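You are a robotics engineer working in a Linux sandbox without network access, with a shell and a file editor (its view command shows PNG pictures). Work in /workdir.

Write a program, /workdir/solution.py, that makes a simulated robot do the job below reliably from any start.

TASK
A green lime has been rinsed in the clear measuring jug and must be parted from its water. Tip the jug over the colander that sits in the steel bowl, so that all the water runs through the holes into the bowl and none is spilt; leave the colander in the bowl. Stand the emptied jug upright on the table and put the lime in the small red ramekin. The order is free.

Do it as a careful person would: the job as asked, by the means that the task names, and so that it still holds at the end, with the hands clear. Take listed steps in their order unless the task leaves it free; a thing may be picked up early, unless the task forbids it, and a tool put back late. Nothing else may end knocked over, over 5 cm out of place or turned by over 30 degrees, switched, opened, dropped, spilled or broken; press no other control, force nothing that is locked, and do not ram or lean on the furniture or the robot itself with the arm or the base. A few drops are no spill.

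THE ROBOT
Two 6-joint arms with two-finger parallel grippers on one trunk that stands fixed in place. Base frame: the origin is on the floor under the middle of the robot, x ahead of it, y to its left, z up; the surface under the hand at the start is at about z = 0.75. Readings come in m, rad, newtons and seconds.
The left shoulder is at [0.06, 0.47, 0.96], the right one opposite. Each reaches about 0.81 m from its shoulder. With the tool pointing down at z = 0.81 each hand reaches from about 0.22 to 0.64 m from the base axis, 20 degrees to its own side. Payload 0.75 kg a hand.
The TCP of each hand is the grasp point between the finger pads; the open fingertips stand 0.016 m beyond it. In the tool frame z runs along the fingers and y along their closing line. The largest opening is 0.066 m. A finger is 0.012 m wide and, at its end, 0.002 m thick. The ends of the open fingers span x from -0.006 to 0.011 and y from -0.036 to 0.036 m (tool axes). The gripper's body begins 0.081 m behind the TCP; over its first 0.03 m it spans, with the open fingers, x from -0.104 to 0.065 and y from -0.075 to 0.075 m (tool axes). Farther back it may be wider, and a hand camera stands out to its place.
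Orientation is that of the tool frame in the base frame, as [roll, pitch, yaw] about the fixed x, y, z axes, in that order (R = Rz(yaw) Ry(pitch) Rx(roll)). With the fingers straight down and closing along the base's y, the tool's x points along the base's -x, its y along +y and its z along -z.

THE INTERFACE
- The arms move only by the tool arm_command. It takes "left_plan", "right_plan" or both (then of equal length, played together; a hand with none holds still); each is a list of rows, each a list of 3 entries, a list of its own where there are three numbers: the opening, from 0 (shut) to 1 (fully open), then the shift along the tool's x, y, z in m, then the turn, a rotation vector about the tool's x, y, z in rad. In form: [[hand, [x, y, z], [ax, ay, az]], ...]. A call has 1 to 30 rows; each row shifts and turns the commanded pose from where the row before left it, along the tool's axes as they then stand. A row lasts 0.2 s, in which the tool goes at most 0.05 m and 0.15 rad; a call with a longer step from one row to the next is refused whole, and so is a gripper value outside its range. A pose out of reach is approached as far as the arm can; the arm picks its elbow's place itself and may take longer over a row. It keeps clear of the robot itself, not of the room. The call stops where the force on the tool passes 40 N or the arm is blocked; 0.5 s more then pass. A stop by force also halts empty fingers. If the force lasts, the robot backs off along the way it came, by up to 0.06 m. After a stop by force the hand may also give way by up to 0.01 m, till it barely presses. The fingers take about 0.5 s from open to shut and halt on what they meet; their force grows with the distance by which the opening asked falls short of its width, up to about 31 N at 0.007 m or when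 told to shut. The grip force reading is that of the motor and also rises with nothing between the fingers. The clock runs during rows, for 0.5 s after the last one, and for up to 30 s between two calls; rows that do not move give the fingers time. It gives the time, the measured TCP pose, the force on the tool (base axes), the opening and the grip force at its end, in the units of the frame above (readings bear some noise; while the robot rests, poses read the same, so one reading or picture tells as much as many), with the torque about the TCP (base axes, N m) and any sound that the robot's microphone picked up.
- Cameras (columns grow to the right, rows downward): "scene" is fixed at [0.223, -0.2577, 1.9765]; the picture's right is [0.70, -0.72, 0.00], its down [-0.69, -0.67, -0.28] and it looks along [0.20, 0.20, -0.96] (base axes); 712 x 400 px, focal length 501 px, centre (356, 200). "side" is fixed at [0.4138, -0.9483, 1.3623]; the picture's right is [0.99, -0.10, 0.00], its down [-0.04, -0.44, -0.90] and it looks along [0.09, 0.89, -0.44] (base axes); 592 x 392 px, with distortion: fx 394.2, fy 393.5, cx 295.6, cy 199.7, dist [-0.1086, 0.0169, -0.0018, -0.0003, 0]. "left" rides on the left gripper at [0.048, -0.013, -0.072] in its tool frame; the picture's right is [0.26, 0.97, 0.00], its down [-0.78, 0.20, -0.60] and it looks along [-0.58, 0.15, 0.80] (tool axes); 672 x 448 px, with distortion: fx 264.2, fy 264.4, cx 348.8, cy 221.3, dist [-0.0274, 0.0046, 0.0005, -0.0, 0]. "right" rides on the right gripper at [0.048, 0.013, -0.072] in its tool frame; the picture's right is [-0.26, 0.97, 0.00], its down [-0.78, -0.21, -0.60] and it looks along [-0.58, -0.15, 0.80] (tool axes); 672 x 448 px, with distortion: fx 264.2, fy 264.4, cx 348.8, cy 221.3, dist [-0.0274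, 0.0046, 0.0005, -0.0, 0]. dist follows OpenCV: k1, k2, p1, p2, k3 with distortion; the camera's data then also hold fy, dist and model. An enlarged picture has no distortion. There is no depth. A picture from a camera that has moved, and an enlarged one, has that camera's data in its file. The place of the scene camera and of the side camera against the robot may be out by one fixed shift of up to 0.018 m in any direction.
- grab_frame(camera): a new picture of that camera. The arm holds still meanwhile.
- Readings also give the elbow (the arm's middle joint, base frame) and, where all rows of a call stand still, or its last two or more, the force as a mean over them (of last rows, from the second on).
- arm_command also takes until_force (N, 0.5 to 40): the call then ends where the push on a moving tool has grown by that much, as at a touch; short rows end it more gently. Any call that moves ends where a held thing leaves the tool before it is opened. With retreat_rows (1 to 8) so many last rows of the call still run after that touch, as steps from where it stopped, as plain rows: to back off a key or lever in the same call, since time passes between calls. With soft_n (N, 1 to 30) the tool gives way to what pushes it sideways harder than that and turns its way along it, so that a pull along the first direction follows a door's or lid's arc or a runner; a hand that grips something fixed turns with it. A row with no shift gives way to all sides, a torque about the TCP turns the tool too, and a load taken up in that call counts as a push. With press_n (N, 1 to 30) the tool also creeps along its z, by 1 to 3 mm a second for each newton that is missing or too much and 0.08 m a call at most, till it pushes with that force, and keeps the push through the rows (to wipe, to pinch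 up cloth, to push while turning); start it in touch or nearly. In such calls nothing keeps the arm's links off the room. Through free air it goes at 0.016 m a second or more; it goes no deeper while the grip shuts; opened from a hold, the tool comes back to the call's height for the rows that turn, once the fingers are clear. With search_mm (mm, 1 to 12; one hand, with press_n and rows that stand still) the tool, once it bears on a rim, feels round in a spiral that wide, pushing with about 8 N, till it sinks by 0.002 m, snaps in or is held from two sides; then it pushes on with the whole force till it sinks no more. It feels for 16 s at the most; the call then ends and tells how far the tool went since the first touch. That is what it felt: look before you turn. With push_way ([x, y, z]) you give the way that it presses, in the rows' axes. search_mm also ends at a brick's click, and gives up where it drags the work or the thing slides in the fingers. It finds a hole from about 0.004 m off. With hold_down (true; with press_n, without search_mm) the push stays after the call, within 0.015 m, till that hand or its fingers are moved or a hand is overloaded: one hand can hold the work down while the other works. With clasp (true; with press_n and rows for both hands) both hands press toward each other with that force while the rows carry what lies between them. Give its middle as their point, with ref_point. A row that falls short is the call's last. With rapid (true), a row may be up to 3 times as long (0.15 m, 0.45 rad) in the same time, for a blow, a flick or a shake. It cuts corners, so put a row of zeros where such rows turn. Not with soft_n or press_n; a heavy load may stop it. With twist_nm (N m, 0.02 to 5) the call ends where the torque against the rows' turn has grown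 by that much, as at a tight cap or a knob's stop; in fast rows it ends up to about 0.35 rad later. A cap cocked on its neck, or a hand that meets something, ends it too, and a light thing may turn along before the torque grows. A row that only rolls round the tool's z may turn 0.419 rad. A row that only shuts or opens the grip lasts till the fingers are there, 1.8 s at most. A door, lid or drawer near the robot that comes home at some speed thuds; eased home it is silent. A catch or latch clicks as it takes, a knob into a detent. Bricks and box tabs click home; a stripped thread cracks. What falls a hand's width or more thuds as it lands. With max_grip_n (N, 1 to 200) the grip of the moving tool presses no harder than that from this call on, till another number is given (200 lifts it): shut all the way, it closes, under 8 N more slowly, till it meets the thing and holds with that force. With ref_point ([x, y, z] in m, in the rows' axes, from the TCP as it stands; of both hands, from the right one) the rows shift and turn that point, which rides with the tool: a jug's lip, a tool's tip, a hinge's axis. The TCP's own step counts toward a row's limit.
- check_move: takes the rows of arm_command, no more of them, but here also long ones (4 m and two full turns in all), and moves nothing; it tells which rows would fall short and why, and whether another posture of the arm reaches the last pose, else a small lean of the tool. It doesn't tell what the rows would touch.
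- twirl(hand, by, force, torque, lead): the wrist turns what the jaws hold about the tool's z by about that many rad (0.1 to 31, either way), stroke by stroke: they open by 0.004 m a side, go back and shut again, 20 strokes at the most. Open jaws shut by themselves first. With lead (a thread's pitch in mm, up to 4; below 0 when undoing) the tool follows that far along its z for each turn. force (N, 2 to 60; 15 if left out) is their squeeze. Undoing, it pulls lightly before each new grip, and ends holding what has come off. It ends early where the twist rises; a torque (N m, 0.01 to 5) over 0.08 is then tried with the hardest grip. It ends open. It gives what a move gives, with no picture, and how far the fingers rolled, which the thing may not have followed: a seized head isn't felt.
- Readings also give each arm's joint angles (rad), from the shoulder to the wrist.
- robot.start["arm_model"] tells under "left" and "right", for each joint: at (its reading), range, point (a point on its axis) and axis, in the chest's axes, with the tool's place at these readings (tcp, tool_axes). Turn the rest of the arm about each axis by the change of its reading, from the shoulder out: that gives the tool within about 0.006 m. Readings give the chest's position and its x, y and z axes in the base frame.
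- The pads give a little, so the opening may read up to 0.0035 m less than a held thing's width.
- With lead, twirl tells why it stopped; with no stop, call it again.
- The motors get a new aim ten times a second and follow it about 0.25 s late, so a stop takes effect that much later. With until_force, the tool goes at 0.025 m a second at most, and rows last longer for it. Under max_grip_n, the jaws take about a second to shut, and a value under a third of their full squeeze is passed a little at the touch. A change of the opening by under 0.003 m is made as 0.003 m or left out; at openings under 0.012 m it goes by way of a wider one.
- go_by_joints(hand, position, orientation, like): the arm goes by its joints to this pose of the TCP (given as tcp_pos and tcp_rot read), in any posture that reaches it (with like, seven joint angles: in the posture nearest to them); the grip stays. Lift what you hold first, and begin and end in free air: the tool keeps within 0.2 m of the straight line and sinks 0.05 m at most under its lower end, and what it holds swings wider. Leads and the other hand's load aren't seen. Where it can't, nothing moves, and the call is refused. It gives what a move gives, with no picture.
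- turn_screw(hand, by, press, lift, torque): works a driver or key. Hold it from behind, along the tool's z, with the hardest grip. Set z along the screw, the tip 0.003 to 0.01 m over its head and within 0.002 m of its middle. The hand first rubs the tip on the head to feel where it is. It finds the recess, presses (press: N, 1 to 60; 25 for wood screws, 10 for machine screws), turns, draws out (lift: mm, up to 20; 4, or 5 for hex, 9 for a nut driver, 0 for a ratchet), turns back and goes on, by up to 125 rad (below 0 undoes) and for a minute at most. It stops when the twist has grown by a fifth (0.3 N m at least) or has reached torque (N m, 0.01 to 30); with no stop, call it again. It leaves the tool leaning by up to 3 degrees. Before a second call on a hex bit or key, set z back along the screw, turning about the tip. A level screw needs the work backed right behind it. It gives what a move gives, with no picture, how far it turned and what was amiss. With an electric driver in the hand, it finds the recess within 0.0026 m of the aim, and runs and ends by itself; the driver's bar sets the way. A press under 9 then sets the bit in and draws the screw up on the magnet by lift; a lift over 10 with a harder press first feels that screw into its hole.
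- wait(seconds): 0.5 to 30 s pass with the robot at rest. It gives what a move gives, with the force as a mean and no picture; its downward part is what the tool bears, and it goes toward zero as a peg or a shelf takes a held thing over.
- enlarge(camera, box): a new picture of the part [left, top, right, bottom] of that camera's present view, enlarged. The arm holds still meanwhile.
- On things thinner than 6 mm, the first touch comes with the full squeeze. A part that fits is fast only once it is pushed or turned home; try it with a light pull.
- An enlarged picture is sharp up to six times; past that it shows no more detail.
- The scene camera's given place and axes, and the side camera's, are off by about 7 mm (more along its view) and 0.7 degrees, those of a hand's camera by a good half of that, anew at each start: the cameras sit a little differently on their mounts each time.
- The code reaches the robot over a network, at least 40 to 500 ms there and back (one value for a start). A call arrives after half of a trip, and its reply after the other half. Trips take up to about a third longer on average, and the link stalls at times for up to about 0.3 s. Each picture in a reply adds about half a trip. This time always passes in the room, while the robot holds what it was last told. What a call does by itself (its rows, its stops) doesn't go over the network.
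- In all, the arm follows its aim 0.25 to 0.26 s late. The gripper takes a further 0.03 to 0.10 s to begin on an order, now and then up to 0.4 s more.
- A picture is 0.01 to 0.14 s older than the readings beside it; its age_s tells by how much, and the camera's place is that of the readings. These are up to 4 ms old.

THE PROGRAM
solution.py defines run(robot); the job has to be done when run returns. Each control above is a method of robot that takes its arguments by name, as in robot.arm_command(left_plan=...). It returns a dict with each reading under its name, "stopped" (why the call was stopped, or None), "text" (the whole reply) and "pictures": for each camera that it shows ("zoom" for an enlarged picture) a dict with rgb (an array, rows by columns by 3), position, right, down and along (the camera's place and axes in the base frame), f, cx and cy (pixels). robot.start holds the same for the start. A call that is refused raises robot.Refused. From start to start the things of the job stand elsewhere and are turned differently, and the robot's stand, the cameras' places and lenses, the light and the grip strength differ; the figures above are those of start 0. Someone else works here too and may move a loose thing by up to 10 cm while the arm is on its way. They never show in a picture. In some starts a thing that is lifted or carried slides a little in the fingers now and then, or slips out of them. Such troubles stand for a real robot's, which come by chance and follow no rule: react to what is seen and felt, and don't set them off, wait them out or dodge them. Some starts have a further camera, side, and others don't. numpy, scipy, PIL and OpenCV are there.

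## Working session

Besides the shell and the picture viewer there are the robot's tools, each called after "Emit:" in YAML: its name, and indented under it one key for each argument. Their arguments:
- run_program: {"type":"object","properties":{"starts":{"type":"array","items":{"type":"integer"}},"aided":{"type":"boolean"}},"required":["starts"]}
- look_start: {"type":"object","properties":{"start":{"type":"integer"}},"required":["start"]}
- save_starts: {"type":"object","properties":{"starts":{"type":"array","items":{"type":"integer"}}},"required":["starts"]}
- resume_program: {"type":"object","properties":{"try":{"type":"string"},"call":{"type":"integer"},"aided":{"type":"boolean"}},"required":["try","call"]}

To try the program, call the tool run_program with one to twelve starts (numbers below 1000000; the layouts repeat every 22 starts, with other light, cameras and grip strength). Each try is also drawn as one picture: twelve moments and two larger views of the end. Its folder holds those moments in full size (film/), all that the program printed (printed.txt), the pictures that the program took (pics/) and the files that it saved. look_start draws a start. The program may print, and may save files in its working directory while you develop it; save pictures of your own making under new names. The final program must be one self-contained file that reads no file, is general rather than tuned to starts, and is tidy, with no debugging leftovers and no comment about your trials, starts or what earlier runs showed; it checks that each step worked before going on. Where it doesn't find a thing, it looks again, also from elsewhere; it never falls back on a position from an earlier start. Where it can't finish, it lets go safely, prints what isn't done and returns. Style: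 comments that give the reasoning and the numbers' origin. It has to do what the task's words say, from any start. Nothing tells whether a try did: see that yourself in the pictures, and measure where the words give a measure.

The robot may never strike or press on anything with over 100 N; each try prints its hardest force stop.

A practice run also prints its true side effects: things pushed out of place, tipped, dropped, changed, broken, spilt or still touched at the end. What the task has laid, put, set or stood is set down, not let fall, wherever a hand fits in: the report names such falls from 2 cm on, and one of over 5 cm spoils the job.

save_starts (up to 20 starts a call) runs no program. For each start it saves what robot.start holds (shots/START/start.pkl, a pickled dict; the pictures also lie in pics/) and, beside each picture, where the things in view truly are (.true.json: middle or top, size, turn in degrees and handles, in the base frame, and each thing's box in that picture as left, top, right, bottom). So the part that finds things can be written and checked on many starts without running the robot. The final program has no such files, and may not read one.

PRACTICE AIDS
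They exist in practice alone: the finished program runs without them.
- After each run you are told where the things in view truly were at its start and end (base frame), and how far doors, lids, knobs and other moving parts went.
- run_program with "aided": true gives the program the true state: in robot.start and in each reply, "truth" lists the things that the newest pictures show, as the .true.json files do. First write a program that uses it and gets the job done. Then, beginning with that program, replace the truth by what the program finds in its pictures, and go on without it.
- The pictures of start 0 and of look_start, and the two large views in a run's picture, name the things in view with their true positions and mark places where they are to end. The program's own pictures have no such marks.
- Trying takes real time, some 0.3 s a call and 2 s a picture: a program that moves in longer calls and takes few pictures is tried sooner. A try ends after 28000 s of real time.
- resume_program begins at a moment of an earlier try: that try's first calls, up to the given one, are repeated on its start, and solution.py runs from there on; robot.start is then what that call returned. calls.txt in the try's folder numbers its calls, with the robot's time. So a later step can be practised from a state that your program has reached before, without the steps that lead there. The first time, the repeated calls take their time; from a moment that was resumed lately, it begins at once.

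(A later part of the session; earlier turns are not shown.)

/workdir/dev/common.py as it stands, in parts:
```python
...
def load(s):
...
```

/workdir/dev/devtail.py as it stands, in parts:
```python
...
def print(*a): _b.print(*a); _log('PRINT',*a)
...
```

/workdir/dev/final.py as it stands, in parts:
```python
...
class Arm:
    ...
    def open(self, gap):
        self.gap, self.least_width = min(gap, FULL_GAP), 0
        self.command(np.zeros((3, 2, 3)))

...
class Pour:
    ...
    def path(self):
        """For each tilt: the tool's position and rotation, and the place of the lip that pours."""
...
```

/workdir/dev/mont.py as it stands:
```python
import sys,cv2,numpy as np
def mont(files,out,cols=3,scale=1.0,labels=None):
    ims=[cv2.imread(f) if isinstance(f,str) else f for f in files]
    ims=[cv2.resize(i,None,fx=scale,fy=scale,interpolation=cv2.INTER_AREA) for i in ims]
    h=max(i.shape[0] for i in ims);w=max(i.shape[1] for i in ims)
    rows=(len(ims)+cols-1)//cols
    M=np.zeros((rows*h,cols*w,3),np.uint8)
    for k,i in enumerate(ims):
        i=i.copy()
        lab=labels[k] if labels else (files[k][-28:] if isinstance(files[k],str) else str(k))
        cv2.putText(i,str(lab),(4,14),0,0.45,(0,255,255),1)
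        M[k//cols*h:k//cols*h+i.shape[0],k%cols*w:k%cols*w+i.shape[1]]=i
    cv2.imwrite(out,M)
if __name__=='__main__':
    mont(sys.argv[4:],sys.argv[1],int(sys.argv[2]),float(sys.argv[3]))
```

View /workdir/runs/029_start125/film.png

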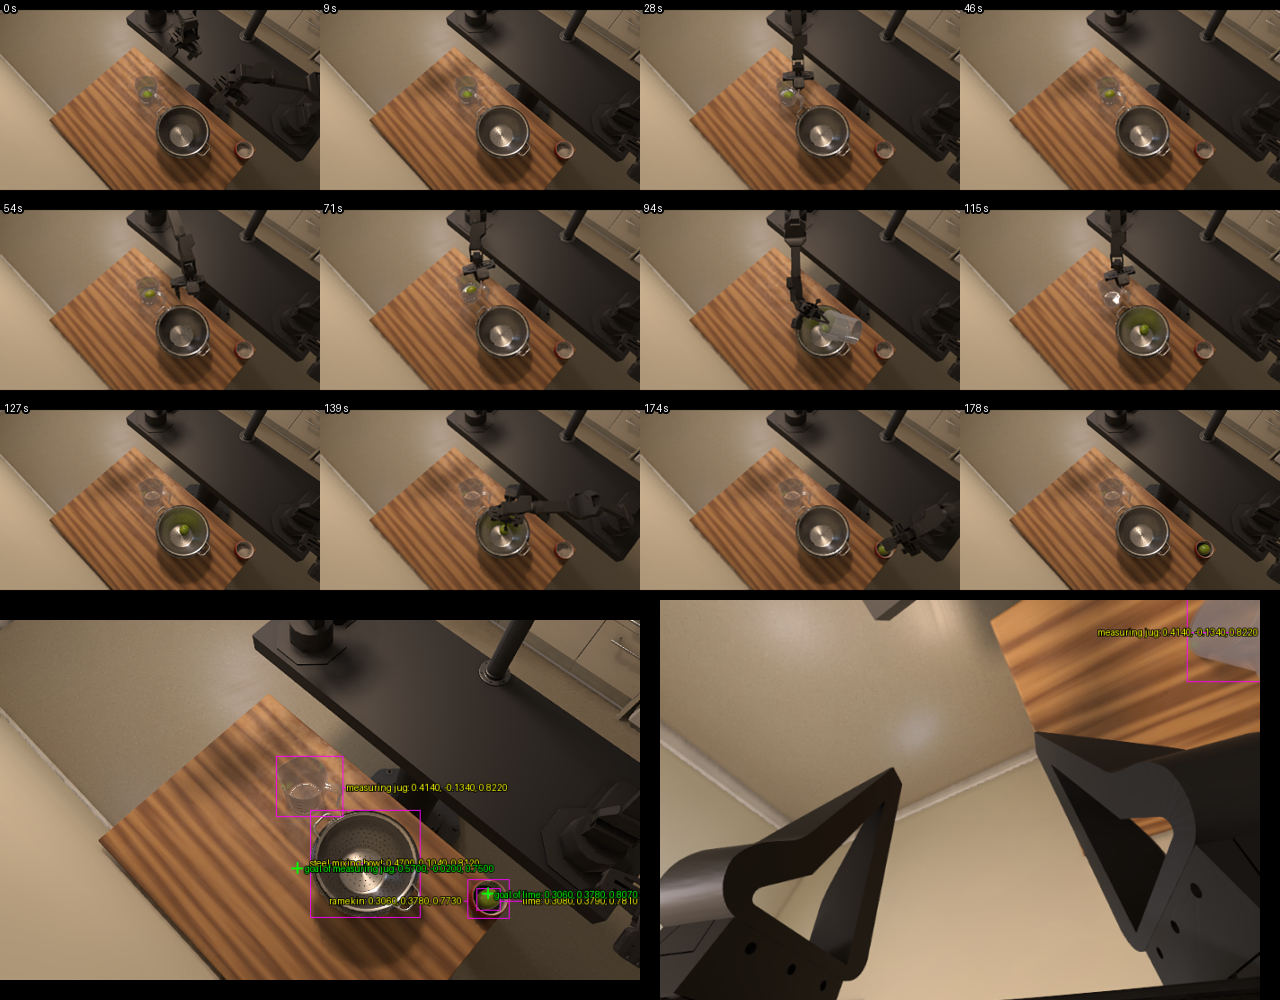

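View /workdir/runs/029_start129/film.png

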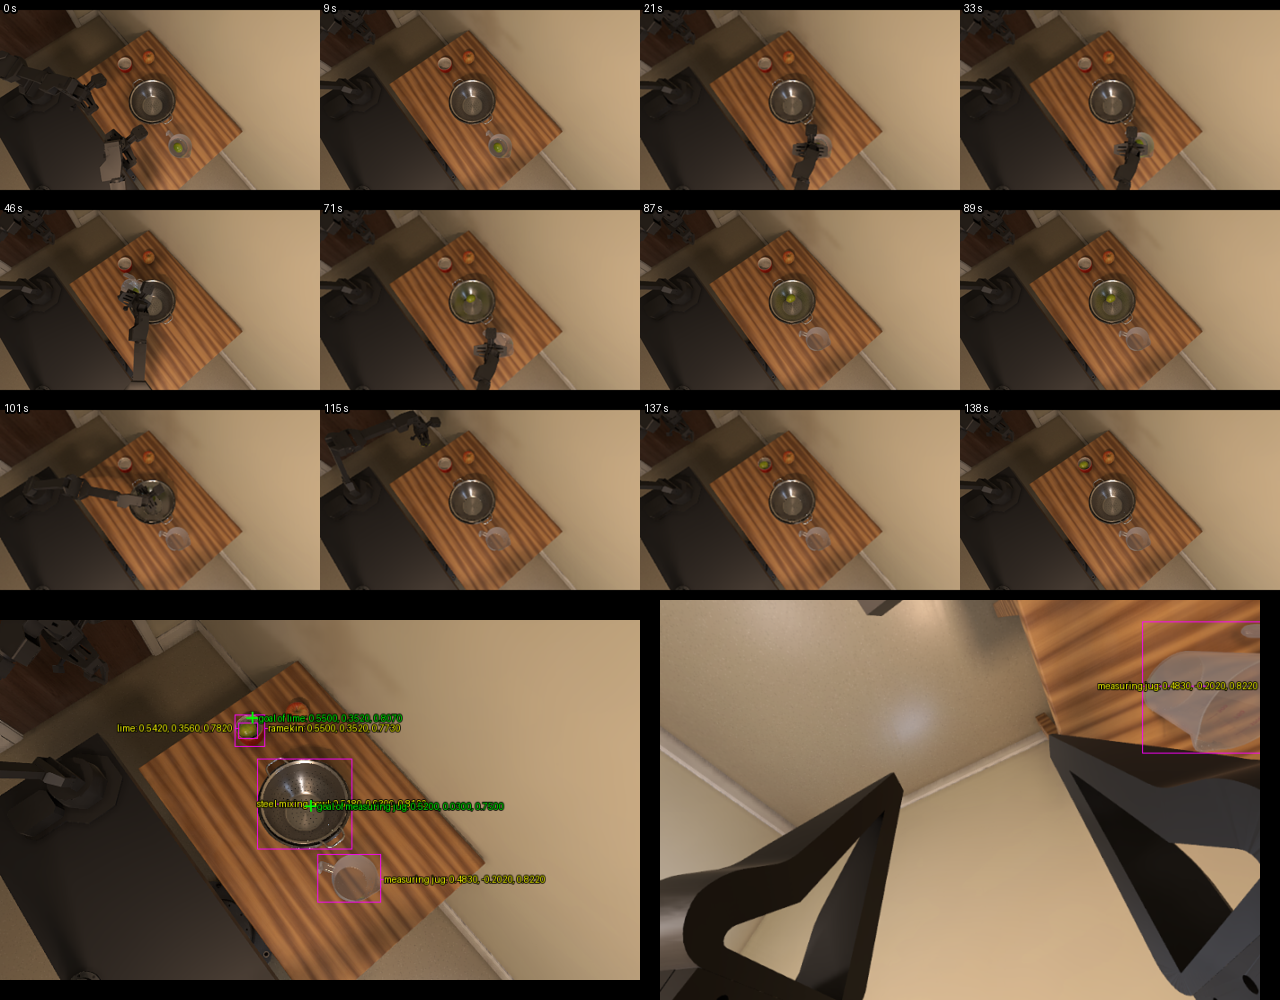

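```bash
cd /workdir; python3 - <<'E'
import glob,cv2,sys,json,numpy as np
sys.path.insert(0,'dev')
from mont import mont
ds=sorted(glob.glob('runs/028_*')+glob.glob('runs/029_*'))
ims=[];labs=[]
for d in ds:
    f=sorted(glob.glob(d+'/film/*.png'))[-1]
    im=cv2.imread(f)
    js=sorted(glob.glob(d+'/pics/*_scene.json'))[-1]
    c=json.load(open(js))
    ax=np.array([c['right'],c['down'],c['along']]);
    l=ax@(np.array([0.45,0.02,0.8])-np.array(c['position']))
    s=im.shape[1]/ (2*c['cx'])
    u,v=(np.array([c['cx'],c['cy']])+c['f']*l[:2]/l[2])*s
    h=int(0.45*c['f']/l[2]*s)
    pad=cv2.copyMakeBorder(im,400,400,400,400,0)
    crop=pad[int(v)+400-h:int(v)+400+h,int(u)+400-h:int(u)+400+h]
    ims.append(cv2.resize(crop,(440,440),interpolation=cv2.INTER_CUBIC));labs.append(d[5:])
mont(ims[:12],'/tmp/endA.png',4,1.0,labs[:12])
mont(ims[12:],'/tmp/endB.png',4,1.0,labs[12:])
fs=sorted(glob.glob('runs/029_start129/pics/0[1-6]*_right.png'))
print(fs)
mont(fs,'/tmp/r129.png',4,0.65)
E
sed -n 1,75p runs/029_start129/calls.txt | cut -c1-170
```

```text
['runs/029_start129/pics/012_right.png', 'runs/029_start129/pics/014_right.png', 'runs/029_start129/pics/017_right.png', 'runs/029_start129/pics/024_right.png', 'runs/029_start129/pics/026_right.png', 'runs/029_start129/pics/028_right.png', 'runs/029_start129/pics/031_right.png', 'runs/029_start129/pics/033_right.png', 'runs/029_start129/pics/035_right.png', 'runs/029_start129/pics/037_right.png', 'runs/029_start129/pics/040_right.png', 'runs/029_start129/pics/042_right.png', 'runs/029_start129/pics/045_right.png', 'runs/029_start129/pics/055_right.png']
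1 4.2 s arm_command
2 8.1 s arm_command
3 8.2 s grab_frame
4 8.6 s enlarge
5 8.8 s grab_frame
6 9.6 s enlarge
7 9.9 s grab_frame
8 10.5 s enlarge
9 15.3 s arm_command
10 15.5 s grab_frame
11 18.2 s arm_command
12 18.4 s grab_frame
13 20.9 s arm_command
14 21.0 s grab_frame
15 22.6 s arm_command
16 23.7 s arm_command
17 25.2 s arm_command
18 27.1 s arm_command
19 28.4 s arm_command
20 28.6 s grab_frame
21 30.0 s arm_command
22 30.2 s grab_frame
23 31.6 s arm_command
24 31.9 s grab_frame
25 33.2 s arm_command
26 33.4 s grab_frame
27 34.8 s arm_command
28 35.0 s grab_frame
29 36.4 s arm_command
30 36.5 s grab_frame
31 37.9 s arm_command
32 38.1 s grab_frame
33 39.5 s arm_command
34 39.7 s grab_frame
35 41.1 s arm_command
36 41.2 s grab_frame
37 45.4 s arm_command
38 45.6 s grab_frame
39 45.9 s grab_frame
40 46.1 s enlarge
41 50.4 s arm_command
42 56.3 s arm_command
43 58.9 s wait
44 64.4 s arm_command
45 69.1 s arm_command
46 69.3 s grab_frame
47 71.3 s arm_command
48 72.4 s arm_command
49 73.5 s arm_command
50 74.5 s arm_command
51 75.6 s arm_command
52 76.7 s arm_command
53 77.8 s arm_command
54 80.1 s arm_command
55 81.6 s arm_command
56 83.7 s arm_command
57 86.6 s arm_command
58 86.8 s grab_frame
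59 87.1 s enlarge
60 87.4 s grab_frame
61 88.1 s enlarge
62 88.4 s grab_frame
63 88.9 s enlarge
64 89.2 s grab_frame
65 89.6 s enlarge
66 89.8 s grab_frame
67 90.5 s enlarge
68 95.0 s arm_command
69 95.2 s grab_frame
70 97.7 s arm_command
71 99.3 s arm_command
72 99.5 s grab_frame
73 101.2 s arm_command
74 101.3 s grab_frame
75 102.7 s arm_command
```

View /tmp/endA.png

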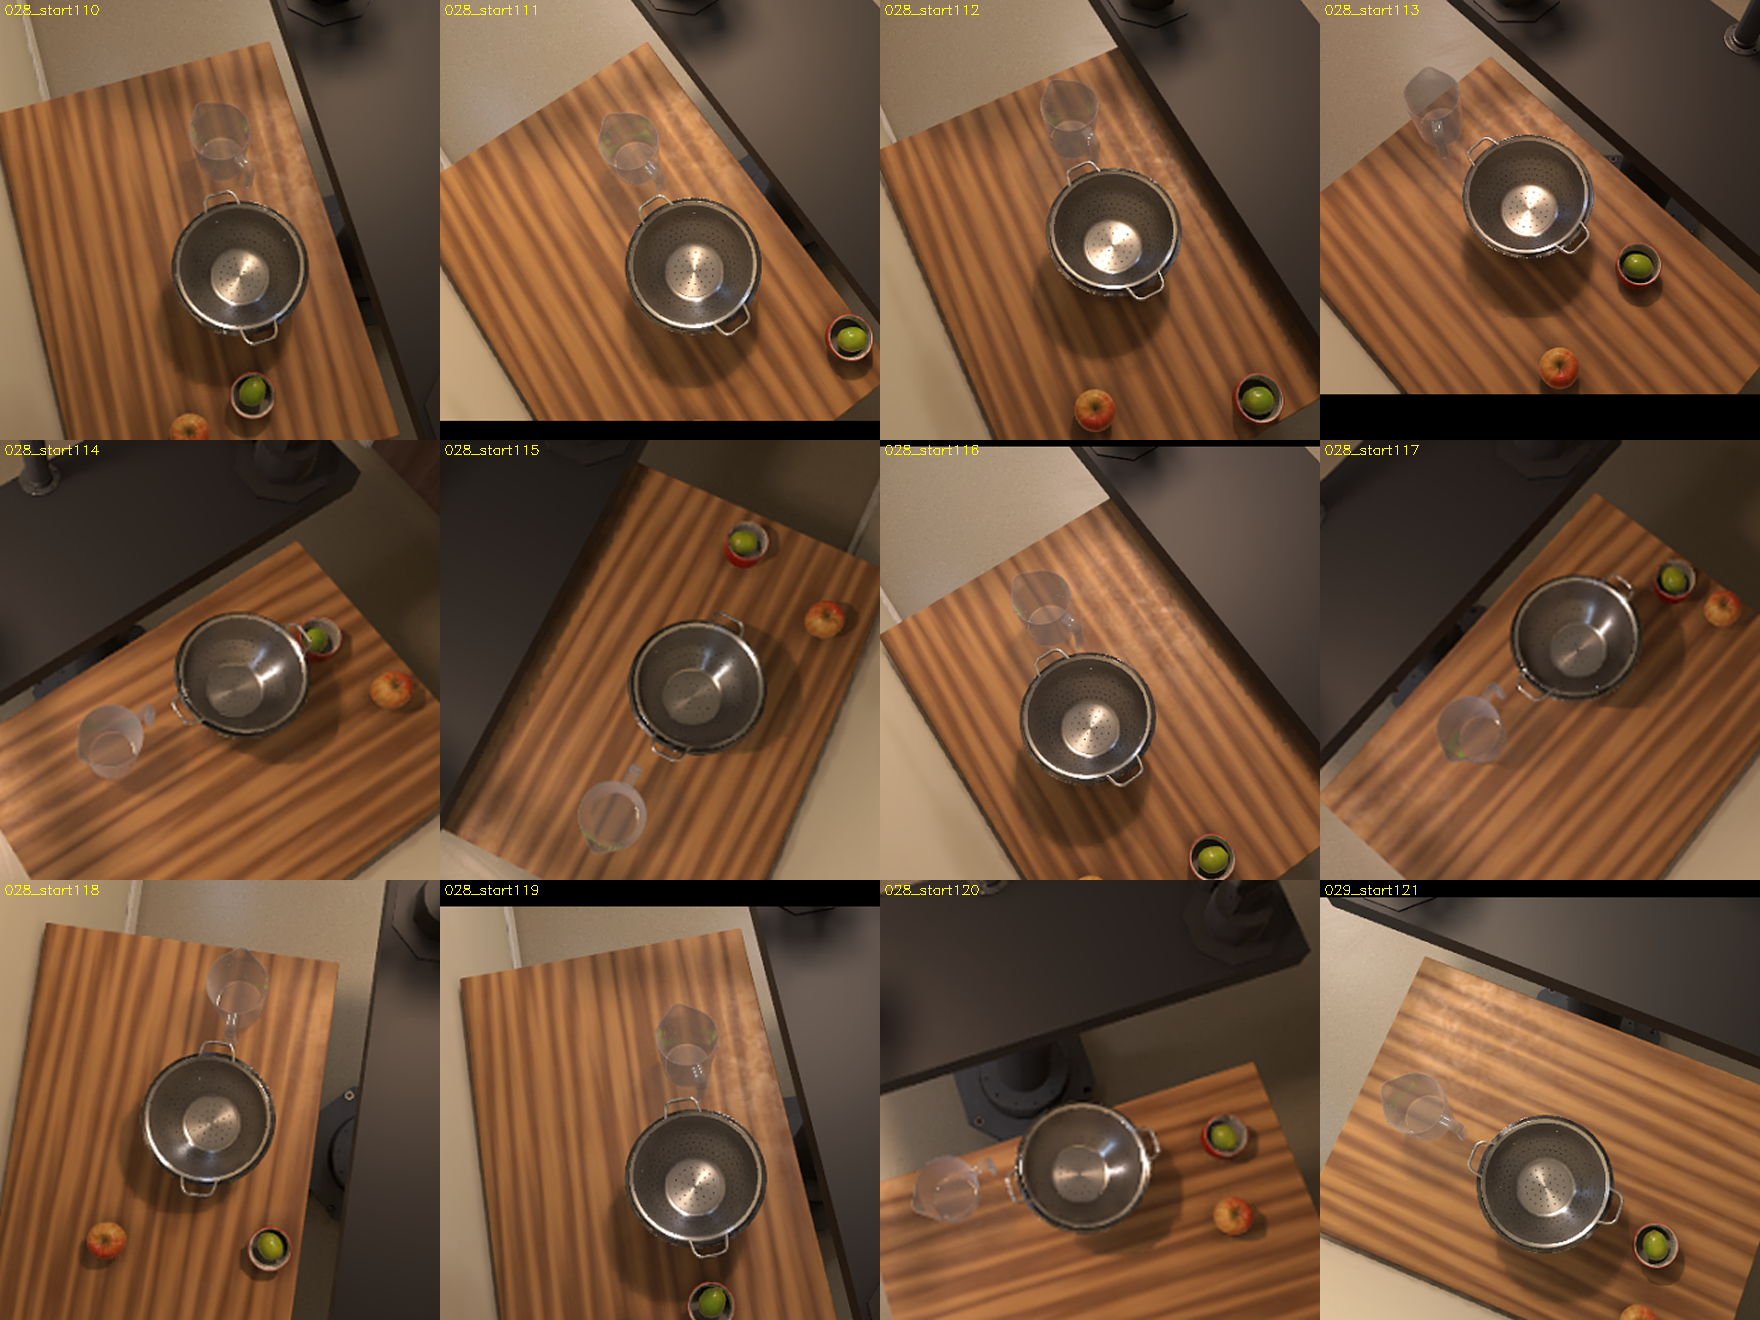

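View /tmp/endB.png

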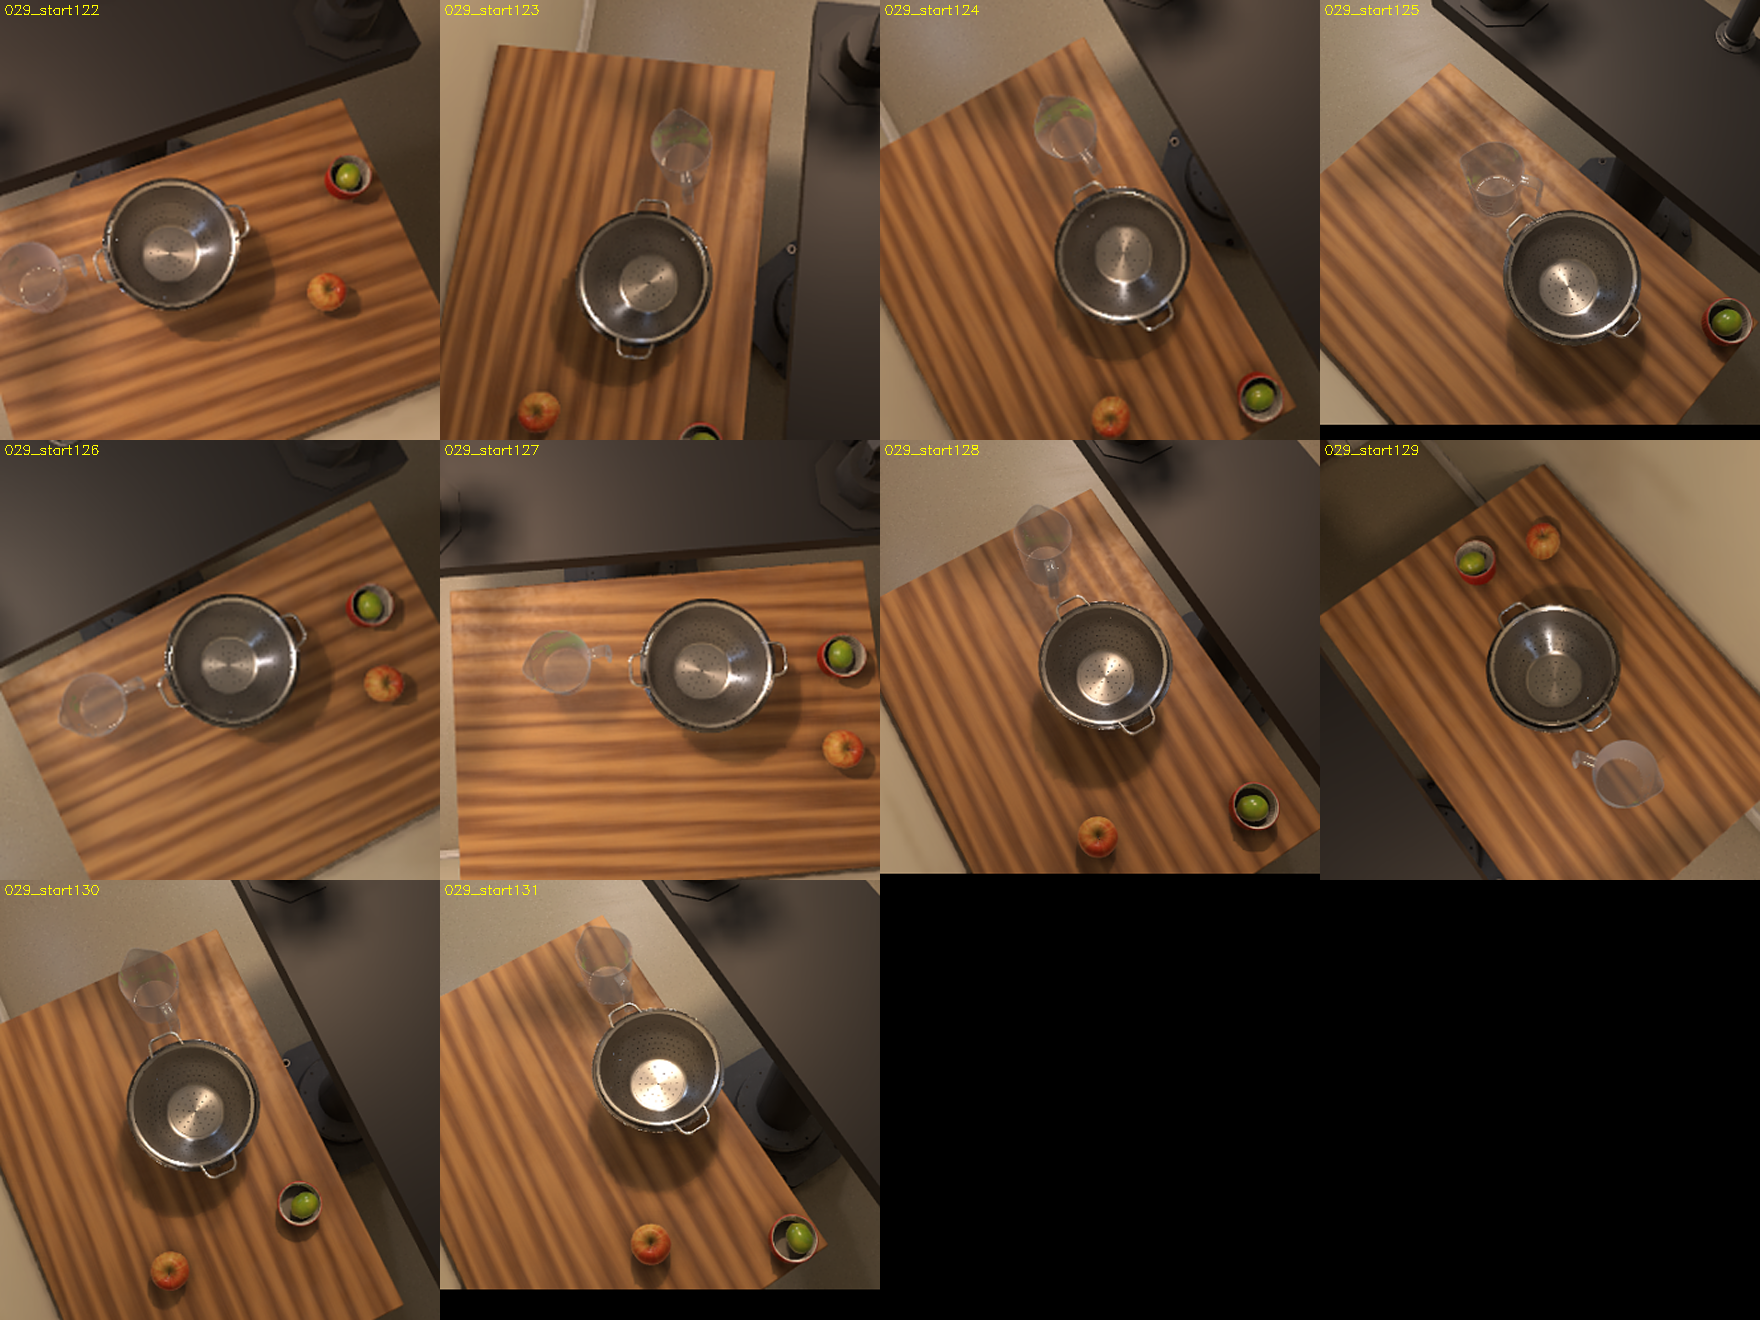

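View /tmp/r129.png

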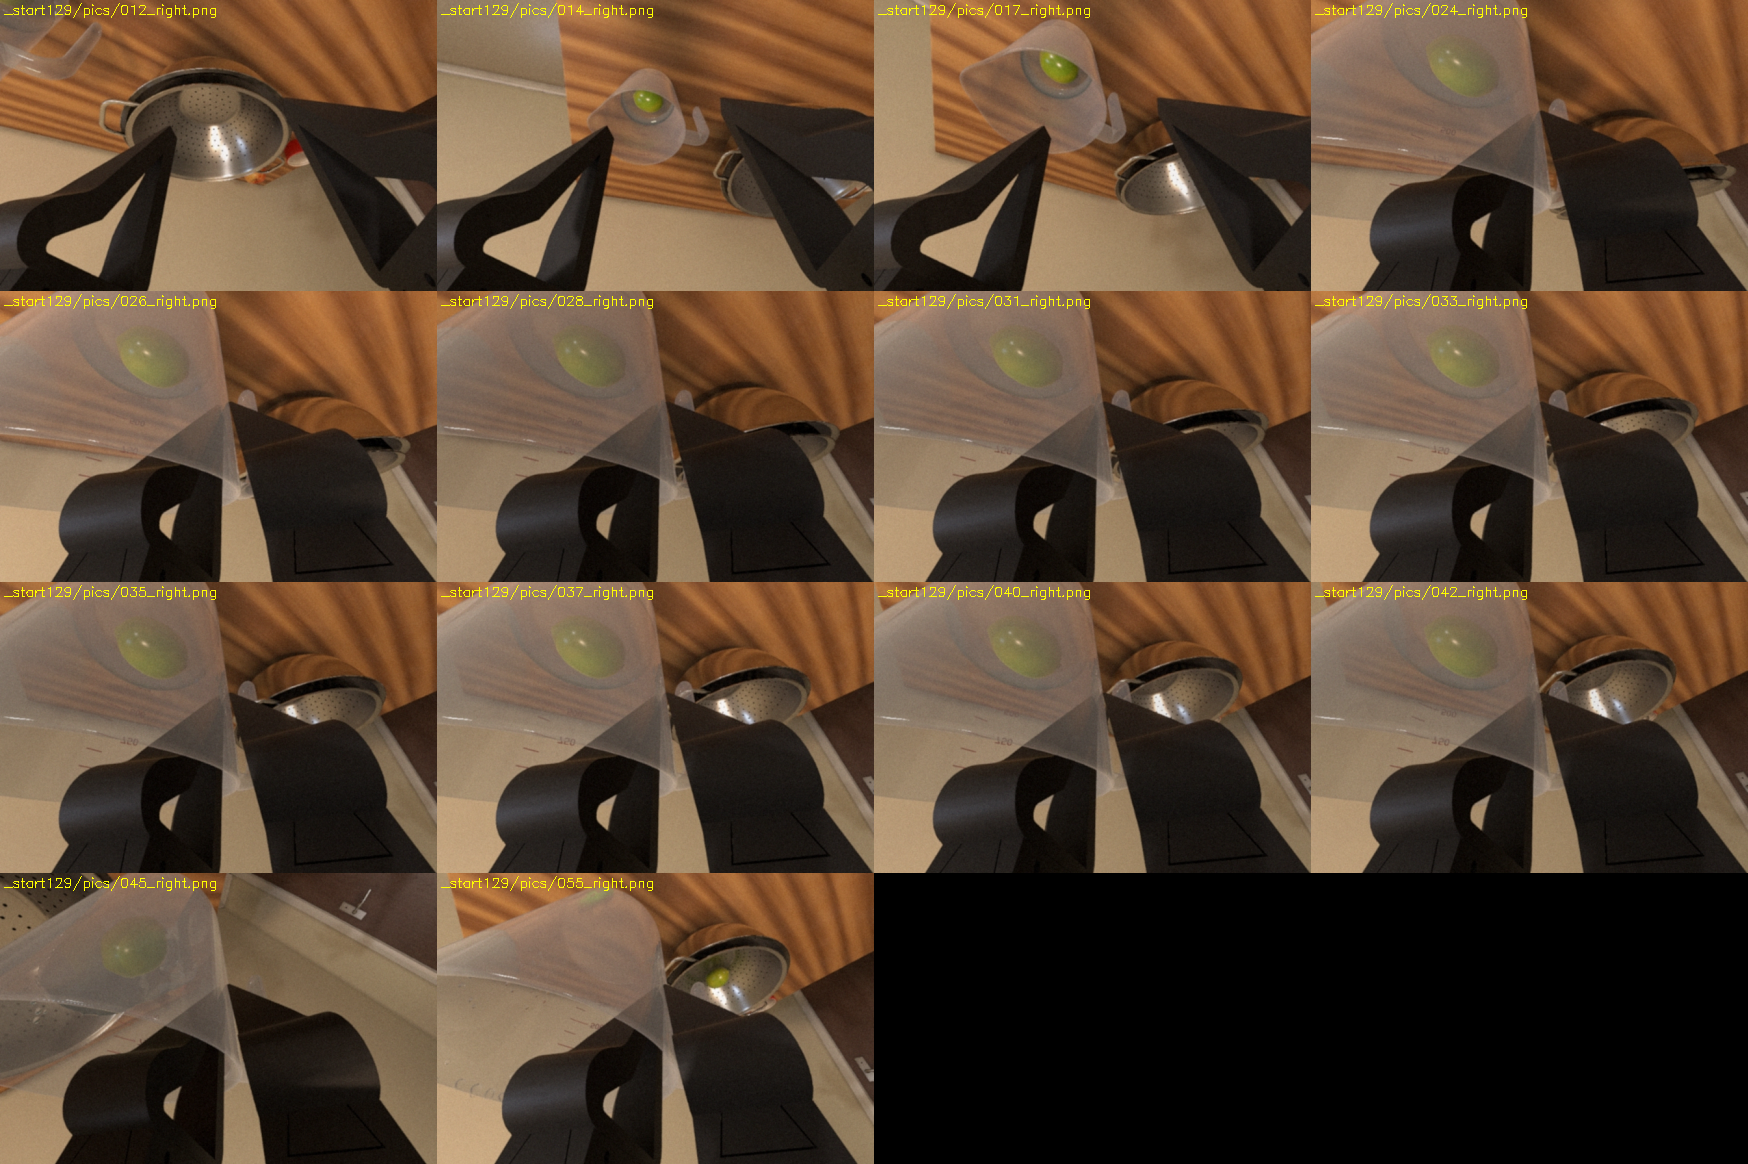

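```bash
cd /workdir; sed -n 330,765p solution.py
```

```text
FULL_JUG = Thing("jug", full_jug_outline, JUG_TOP, 0.17, 0.008, 0.23)
EMPTY_JUG = Thing("upright jug", jug_outline, JUG_TOP, 0.17, 0.008, 0.24)
LIME = Thing("lime", lime_outline, LIME_ON_TABLE, 0.12, 0.005, 0.36)
Sighting = namedtuple("Sighting", "place view")


def measure(view, name, outline, guess, reach, coarse, fine, enough, pull=0):
    """The place of a thing that has to be there."""
    place, score = view.fit(outline, guess, reach, coarse, fine, pull=pull)
    if score < enough:
        raise Setback(f"the {name} is not where it was")
    return place


def measure_jug(view, guess, yaw, turn):
    """The jug's place, within 6 cm of the guess, and its yaw, within this turn of the given one.

    The whole outline finds it. The rim alone places it, since the hand's camera reads a few
    degrees off, which moves the foot against the rim.
    """
    place = measure(view, "jug", jug_outline, guess, [0.06, 0.06, 0.012], 0.006, 0.003, 0.26)
    found = view.fit(rim_outline, [*place, yaw], [0.006, 0.006, 0.006, turn], 0.003, 0.0015)[0]
    return found[:3], found[3]


def lime_near(view, place, height, radius):
    """A sighting of the lime within this radius of a place, or None."""
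    lime, score = view.fit(lime_outline, flat(place) + height * Z, [radius, radius, 0],
                           0.005, 0.0025)
    return Sighting(lime, view) if score > 0.3 and length(flat(lime - place)) < radius else None


# ------------------------------------------------------------------------------------ moving

class Arm:
    """One arm with its camera. It is given poses in the base frame and makes up for its sag."""

    UPPER, FORE, HAND = 0.3058, 0.3, 0.1997  # shoulder to elbow to wrist to TCP, by the arm model
    REACH = 0.596  # shoulder to wrist: a centimetre short of the straight arm
    LAG = np.radians([0, 0.95, 0.5, 0, 0, 0])  # friction stops shoulder and elbow this much short

    def __init__(self, robot, side):
        self.robot, self.side, self.reading = robot, side, robot.start
        self.sign = 1 if side == "left" else -1
        self.shoulder = robot.start["chest position"] + np.array([0.06, self.sign * 0.47, 0])
        self.goal = self.sent = self.pose()
        self.sense = np.zeros(6)  # the way that each joint last moved
        self.sag = np.zeros(6)  # what has to be added to a command, as shift and turn
        self.gap = FULL_GAP
        self.least_width = 0  # while a thing is held: fingers closer than this have lost it
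        self.parked = False
        view = View(robot.start["pictures"][side])
        self.mount = np.array([0.048, -self.sign * 0.013, -0.072])
        self.mount_axes = view.axes @ self.goal[1]
        self.mount_error, self.mount_score = np.zeros(3), 0.5
        self.calibrate(view)

    def pose(self):
        angles = self.reading[self.side + "_tcp_rot"]
        return (np.array(self.reading[self.side + "_tcp_pos"]),
                Rotation.from_euler("xyz", angles).as_matrix())

    def width(self):
        return self.reading[self.side + "_grip_width"]

    def holding(self):
        return self.least_width > 0

    def error(self):
        """The shift and the turn from where the tool is to where it should be."""
        p, R = self.pose()
        return np.r_[self.goal[0] - p, rotation_vector(self.goal[1] @ R.T)]

    def wrist(self, p, R):
        """The wrist's place as seen from the shoulder."""
        return p - self.HAND * R[..., 2] - self.shoulder

    def pulled_in(self, p, R, reach):
        """The position, moved level towards the shoulder till the wrist is within this reach."""
        wrist = self.wrist(p, R)
        too_far = length(flat(wrist)) - np.sqrt(np.maximum(reach ** 2 - wrist[..., 2] ** 2, 0))
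        return p - np.maximum(too_far, 0)[..., None] * unit(flat(wrist))

    def joints(self, p, R):
        """Waist, shoulder, elbow and the three wrist angles of a pose, with the elbow up."""
        wrist = self.wrist(p, R)
        far = np.minimum(length(wrist), self.UPPER + self.FORE - 1e-4)
        rise = np.arctan2(wrist[..., 2], length(flat(wrist)))
        uneven = self.UPPER ** 2 - self.FORE ** 2
        upper = rise + np.arccos((far ** 2 + uneven) / (2 * self.UPPER * far))
        fore = rise - np.arccos((far ** 2 - uneven) / (2 * self.FORE * far))
        forearm = Rotation.from_euler("ZY", np.stack([heading(wrist), -fore], -1)).as_matrix()
        M = np.swapaxes(forearm, -1, -2) @ R @ LEVEL.T
        return np.stack([heading(wrist), -upper, upper - fore,
                         np.arctan2(M[..., 1, 0], -M[..., 2, 0]),
                         np.arccos(np.clip(M[..., 0, 0], -1, 1)),
                         np.arctan2(M[..., 0, 1], M[..., 0, 2])], -1)

    def pose_of(self, q):
        upper, fore = Rotation.from_euler("ZY", [[q[0], q[1]], [q[0], q[1] + q[2]]]).as_matrix()
        R = fore @ Rotation.from_euler("XYX", q[3:]).as_matrix() @ LEVEL
        elbow = self.shoulder + self.UPPER * upper[:, 0]
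        return elbow + self.FORE * fore[:, 0] + self.HAND * R[:, 2], R

    def command(self, steps, **options):
        """Play rows of (shift, turn) and check that a held thing is still there."""
        rows = [[self.gap / FULL_GAP, shift.tolist(), twist.tolist()] for shift, twist in steps]
        self.parked = False
        try:
            self.reading = self.robot.arm_command(**{self.side + "_plan": rows}, **options)
        except self.robot.Refused as why:
            raise Setback(f"a move was refused ({why})")
        for shift, twist in steps:
            self.sent = self.sent[0] + self.sent[1] @ shift, self.sent[1] @ rotation(twist)
        if self.reading["stopped"]:
            self.goal = self.sent = self.pose()
        elif "out of reach" in self.reading["text"]:  # the command ends where the arm could get to
            p, R = self.pose()
            self.sent = p + self.sag[:3], rotation(self.sag[3:]) @ R
        if self.holding() and self.width() < self.least_width:
            self.goal, self.least_width = self.pose(), 0
            raise Setback(f"the {self.side} hand lost what it held")
        return not self.reading["stopped"]

    def send(self, poses):
        """Command the poses, leading each by the friction's lag and the sag. False if stopped."""
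        before, sent, steps = self.joints(*self.goal), self.sent, []
        for pose in poses:
            q = self.joints(*pose)
            change, before = (q - before)[1:3], q
            moves = abs(change) > 0.002
            if moves.any():  # a resting joint goes with the other, or their frictions would fight
                self.sense[1:3] = np.sign(np.where(moves, change, change[::-1]))
            p, R = self.pose_of(q + self.sense * self.LAG)
            p, R = p + self.sag[:3], rotation(self.sag[3:]) @ R
            for p, R in between(sent, (self.pulled_in(p, R, 0.603), R), 0.048, 0.145):
                steps.append(((p - sent[0]) @ sent[1], rotation_vector(sent[1].T @ R)))
                sent = p, R
        return all(self.command(steps[k:k + 30]) for k in range(0, len(steps), 30))

    def follow(self, way, step=0.03, turn=0.12, learn=True):
        """Go through the poses, by this step and turn a row; learn the sag from the last one."""
        poses = [self.goal]
        for pose in way:
            poses += between(poses[-1], pose, step, turn)
        poses = poses[1:] + poses[-1:]  # a row at rest lets the arm catch up
        # In a nearly straight arm, friction alone can read as 40 N. So it takes three stops at
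        # one place, or very many, to prove an obstacle.
        stops = []
        while not self.send(poses):
            stops.append(self.goal)
            if len(stops) > 10 or len(stops) > 2 and apart(stops[-1], stops[-3]) < 0.01:
                raise Setback(f"the {self.side} arm is blocked")
            poses = poses[min(nearest(poses, self.goal) + 1, len(poses) - 1):]
        self.goal = poses[-1]
        if learn:
            most = np.repeat([0.025, 0.08], 3)  # more than this is contact, not sag
            self.sag = np.clip(self.sag + 0.8 * self.error(), -most, most)

    def go(self, p, R, **pace):
        self.follow([(p, R)], **pace)

    def swing(self, p, R, step=0.045):
        """Go by the joints, which keeps the wrist from flipping on a long way."""
        knots = [self.joints(*self.goal), self.joints(p, R)]
        a, b = knots
        if a[2] < 1 and b[2] > a[2] + 0.02 and b[1] < a[1]:
            # Drawing a nearly straight arm in turns shoulder and elbow against each other, and
            # their frictions add up to a force stop. So the shoulder lifts first.
            bent = a + (b - a) * min(1, (1.05 - a[2]) / (b[2] - a[2]))
            lifted = (a + bent) / 2
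            lifted[1:3] = bent[1] - 0.03, a[2]
            knots = [a, lifted, bent, b]
        way = []
        for a, b in zip(knots, knots[1:]):
            count = int(np.abs(b - a).max() / 0.1) + 1
            way += [self.pose_of(q) for q in np.linspace(a, b, count + 1)[1:]]
        self.follow(way, step=step, turn=0.14)

    def above(self, p, R, height):
        """A position on the way up from a pose, square to the closing line and within reach."""
        up = Z - R[..., 1] * R[..., 2, 1, None]
        return self.pulled_in(p + height * up / up[..., 2:], R, self.REACH)

    def rise(self):
        p, R = self.goal
        if p[2] < FREE_HEIGHT - 0.001:
            heights = np.linspace(0, FREE_HEIGHT - p[2], 7)[1:]
            self.follow([(self.above(p, R, height), R) for height in heights])

    def park(self):
        """Wait beside the work, where the arm hides nothing from the overhead camera."""
        if not self.parked:
            self.rise()
            if not self.holding():
                self.gap = FULL_GAP
            self.swing(np.array([0.29, self.sign * 0.52, 1.12]), aim(self.sign * 0.2, np.pi / 2))
            self.parked = True

    def open(self, gap):
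        self.gap, self.least_width = min(gap, FULL_GAP), 0
        self.command(np.zeros((3, 2, 3)))

    def close(self, least_width, **options):
        self.gap = 0
        self.command(np.zeros((4, 2, 3)), **options)
        if self.width() < least_width:
            self.open(FULL_GAP)
            raise Setback(f"the {self.side} hand closed on nothing")
        self.least_width = least_width

    def calibrate(self, view):
        """The camera sits some millimetres off its given place; the open fingers show how far."""
        error, score = view.placed(self.mount, self.mount_axes).fit(
            finger_outline, np.zeros(3), [0.012] * 3, 0.002, 0.0005)
        if score > self.mount_score:
            self.mount_error, self.mount_score = error, score

    def look(self):
        """A new picture from the hand's camera, without the fingers and what they hold."""
        view = View(self.robot.grab_frame(camera=self.side)["pictures"][self.side])
        if self.width() > FULL_GAP - 0.002:
            self.calibrate(view)
        p, R = self.pose()
        view.eye = view.eye - R @ self.mount_error
        for side in (-1, 1):
            view.hide(p + finger_points(self.width(), side) @ R.T)
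        if self.holding():
            view.hide(p + (PADS + LIME_RADII * circle(12)) @ R.T)
        return view

    def in_tool_frame(self, view):
        return view.placed(self.mount - self.mount_error, self.mount_axes)

    def held_lime(self, view):
        """The held lime's middle in the tool frame; on the pads unless it is seen elsewhere."""
        place, score = self.in_tool_frame(view).fit(
            lime_outline, [*PADS, 0], [0.018, 0, 0.018, 1.5], 0.003, 0.001, lever=0.008, pull=0.015)
        return place[:3] if score > 0.2 else PADS

    def viewpoint(self, target, R, distance, up, across=0.1):
        """The pose that shows the target at this distance, up and across from the picture's
        middle (in focal lengths). Above the middle, the fingers don't hide it."""
        right, down, along = self.mount_axes
        ray = unit(along - up * down + self.sign * across * right)
        p = target - R @ (self.mount + distance * ray)
        p[2] = max(p[2], FREE_HEIGHT)
        return self.pulled_in(p, R, self.REACH), R


# ---------------------------------------------------------------------------------- planning

class Pour:
    """A way to hold the jug and tip it over the colander.

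    The jug is too wide for the fingers, so they pinch its wall: `around` from the handle, with
    the hand at `pitch` and the TCP at `depth` below the rim. That side stays on top and dry.
    The water runs out at `sweep` to the right of the line from the shoulder to the bowl. When it
    is out, the jug also rolls about its own axis, so that the lime passes beside the hand.
    """

    # Well past level, so that the last water and the lime come out.
    TILTS = np.radians([0, 15, 30, 45, 55, 62, 69, 76, 83, 90, 97, 105, 112, 120])
    OVER_BOWL = 3  # index of the tilt at which the jug arrives; up to there it holds 0.6 litres
    ROLL = np.radians(35)
    ROLLED = np.clip((TILTS - np.radians(83)) / np.radians(37), 0, 1)  # the wall is level at 86
    # How far the lip may be from the colander's middle, to spare the arm's reach. Once water
    # runs, that leaves half of the colander's radius for errors.
    LEEWAY = np.interp(TILTS, np.radians([30, 45, 55, 62, 76, 90]),
                       [1, 0.12, 0.075, 0.06, 0.05, 0.045])
    # The wall's lowest line lies this far from the spout, away from the hand. Up to 33 degrees,
    # the spout still reaches lower than the rest of the rim.
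    SKEW = np.radians(25)
    EASY_REACH = 0.56  # beyond it, the joints' friction reads as over 30 N, near the force stop

    def __init__(self, arm, jug, yaw, bowl, depth, around, pitch, sweep):
        self.arm, self.jug, self.yaw, self.bowl = arm, jug, yaw, bowl
        self.depth, self.around, self.pitch, self.sweep = depth, around, pitch, sweep

    @classmethod
    def best(cls, arm, jug, yaw, bowl, depth):
        choices = lattice((40, 48, 56, 64), (50, 55, 60, 65), (80, 95, 110, 125))
        pour = min((cls(arm, jug, yaw, bowl, depth, *angles) for angles in np.radians(choices)),
                   key=cls.cost)
        if max(length(arm.wrist(*pose)) for pose in [pour.grasp()] + pour.way()) > 0.605:
            raise Setback("the jug or the bowl is out of reach")
        return pour

    def pinch(self):
        """The tool's pose in the jug's frame: origin in the rim's middle, x towards the spout."""
        R = aim(np.pi / 2 + self.around, self.pitch)
        return (JUG_RIM - 0.003) * R[:, 1] - self.depth * Z, R

    def grasp(self):
        """The tool's pose when the jug stands at its place."""
        (p, R), standing = self.pinch(), rotation(self.yaw * Z)
        return self.jug + standing @ p, standing @ R

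    def gate(self):
        """The room that the lime has in the end between the rim and the gripper's crossbar."""
        p, R = self.pinch()
        lowest = (JUG_RIM * rotation((self.SKEW + self.ROLL) * Z) @ X - p) @ R
        return length(lowest - np.clip(lowest, [-0.03, -0.075, -0.115], [0.03, 0.075, -0.081]))

    def path(self):
        """For each tilt: the tool's position and rotation, and the place of the lip that pours."""
        p, R = self.pinch()
        flow = heading(self.bowl - self.arm.shoulder) - self.sweep
        arrived = np.minimum(self.TILTS / self.TILTS[self.OVER_BOWL], 1)
        swivel = (flow - self.SKEW - self.yaw + np.pi) % (2 * np.pi) - np.pi
        skews = self.SKEW + self.ROLL * self.ROLLED
        jug = Rotation.from_euler("ZYZ", np.stack(
            [self.yaw + self.SKEW + arrived * swivel, self.TILTS, -skews], -1)).as_matrix()
        # The lip is the spout for the water, and more and more the wall's lowest line for the lime.
        spout, lowest = JUG_SPOUT * X, JUG_RIM * yawed(X, skews)[:, 0]
        lip = spout + np.minimum(2 * self.ROLLED, 1)[:, None] * (lowest - spout)
        lip = (jug @ lip[..., None])[..., 0]

        # It goes to 2 cm short of the colander's middle, since water and lime run on a little.
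        # Jug and hand stay 2.5 cm above the colander, for the sag and a slide.
        start = flat(self.jug + lip[0])
        end = flat(self.bowl) - 0.02 * rotation(flow * Z) @ X
        hull = np.vstack([JUG_RIM * circle(24), JUG_FOOT * circle(24) - JUG_HEIGHT * Z, spout,
                          lattice([-JUG_HANDLE], [0], [-0.015, -0.11]),
                          p + hand_points(self.arm.sign) @ R.T])
        height = COLANDER_TOP + 0.025 + lip[:, 2] - (jug[:, 2] @ hull.T).min(1)
        lips = start + np.outer(arrived, end - start) + np.outer(height, Z)

        to_tool, tool = jug @ p - lip, jug @ R
        off = flat(self.arm.pulled_in(lips + to_tool, tool, self.EASY_REACH) - to_tool - self.bowl)
        off *= np.minimum(1, self.LEEWAY / length(off))[:, None]
        lips = flat(self.bowl) + off + np.outer(height, Z)
        return lips + to_tool, tool, lips

    def way(self):
        return list(zip(*self.path()[:2]))

    def cost(self):
        """Roughly the metres of safety that this way gives up."""
        p, R, lips = self.path()
        p, R = (np.concatenate([[first], rest]) for first, rest in zip(self.grasp(), (p, R)))
        q = self.arm.joints(p, R)
        wrist_trouble = (max(0.45 - q[:, 4].min(), 0) / 2  # a straight wrist has to flip
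                         + max(q[:, 4].max() - 1.9, 0) + max(abs(q[:, [3, 5]]).max() - 2.7, 0))
        # The lime is 56 mm long, and the jug's weight bends the pinch by a centimetre at the gate.
        return (2 * max(length(self.arm.wrist(p, R)).max() - self.EASY_REACH - 0.01, 0)
                + 0.4 * length(flat(lips - self.bowl))[self.OVER_BOWL + 2:].mean()
                + 0.5 * lips[-4, 2]  # the lime's fall, just past level
                + 0.2 * wrist_trouble + 2 * max(0.072 - self.gate(), 0)
                + 0.04 * np.cos(self.pitch))  # slanting pads fit the curved wall badly

    def measure_depth(self):
        """Update the depth from where the milky wall ends on the dark inner finger."""
        up = self.pinch()[1][2]
        angles = np.radians(np.arange(14, 36, 2))  # the stretch of rim in front of that finger
        rim = JUG_RIM * (np.outer(np.sin(angles), np.cross(up, Y))
                         + np.outer(np.cos(angles) - 0.98, Y))
        depths = np.arange(-0.014, 0.05, 0.001)
        scores = self.arm.in_tool_frame(self.arm.look()).scores(
            lambda places, eye: [(places[:, None] + rim, -up, "dark", 0.3)],
            np.outer(depths, up), 0.001)
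        if scores.max() > 0.3:
            self.depth = depths[np.argmax(scores)]


def plan_reach(arm, target, held, gap, obstacles, preference, near=None):
    """The pose that brings the tool's point `held` to the target with the most room to spare.

    The hand is nearly as wide as the colander and the arm is short, so all leans and rolls are
    tried. preference gives a further cost for each rotation; near keeps within 0.3 rad of one.
    """
    towards = heading(target - arm.shoulder)
    leans = np.vstack([np.zeros(3)] + [angle * circle(16) @ rotation(towards * Z).T
                                       for angle in np.radians(np.arange(7, 43, 7))])
    upright = [aim(towards + roll, np.pi / 2) for roll in np.radians(np.arange(-165, 166, 15))]
    R = (rotation(leans)[:, None] @ np.array(upright)).reshape(-1, 3, 3)
    p = target - R @ held
    q, stretch = arm.joints(p, R), length(arm.wrist(p, R))
    # Within the joints' ranges by a margin, and away from the straight wrist.
    possible = ((stretch < arm.REACH) & (q[:, 1] < -0.18) & (abs(q[:, 3]) < 2)
                & (q[:, 4] > 0.35) & (q[:, 4] < 2) & (abs(q[:, 5]) < 2.85))
    if near is not None:
        possible &= length(rotation_vector(R @ near.T)) < 0.3
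    if not possible.any():
        raise Setback(f"the {arm.side} hand cannot reach there")
    p, R, q, stretch = p[possible], R[possible], q[possible], stretch[possible]

    def room(points):
        """For each pose: these points of the tool on the way down, and their least clearance."""
        points = np.hstack([arm.above(p, R, height)[:, None] + points @ R.transpose(0, 2, 1)
                            for height in (0, 0.025, 0.05, 0.08, 0.11)])
        return points, np.min([clearance(points, *obstacle) for obstacle in obstacles], (0, 2))

    body, body_room = room(hand_points(arm.sign))
    fingers, finger_room = room(np.vstack([finger_points(gap, side) for side in (-1, 1)]))
    body_room = np.minimum(body_room, body[..., 2].min(1) - 0.82)  # above small things on the table
    # The robot keeps off its own platform, which ends at x = 0.18 and z = 0.835.
    refused = (np.hstack([body, fingers])[..., ::2] < [0.19, 0.845]).all(2).any(1)
    # The body should have 2 cm of room and needs 6 mm; the fingers may brush the smooth steel.
    cost = (refused + np.maximum(0.02 - body_room, 0) + 2 * np.maximum(0.006 - body_room, 0)
            + 1.5 * np.maximum(0.005 - finger_room, 0) + 0.2 * np.maximum(stretch - 0.56, 0)
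            + 0.001 * abs(q[:, 5]) + preference(R))
    return p[np.argmin(cost)], R[np.argmin(cost)]


def lean(R):
    """The angle between the tool and straight down, for each rotation."""
    return np.arccos(np.clip(-R[:, 2, 2], -1, 1))


# ----------------------------------------------------------------------------------- the job

class Job:
    def __init__(self, robot):
        self.robot = robot
        self.left, self.right = Arm(robot, "left"), Arm(robot, "right")
        self.pour = None  # how the jug is held
        self.tipped = False
        self.keep_off = []  # where the jug stands, for the search for the lime
        self.pick = None  # the pose in which the lime was taken
        self.bowl = None  # its place as the left hand saw it

    def attempt(self, step):
        """Repeat a step, each time with a fresh look, till it sees that its work is done."""
        for _ in range(ROUNDS):
            try:
                self.clear()
                if step():
                    return True
            except Setback as why:
                print(f"Setback: {why}.")
        return False

    def clear(self):
        """Stand the jug down if it is held, and take both hands out of the way."""
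        if self.right.holding():
```

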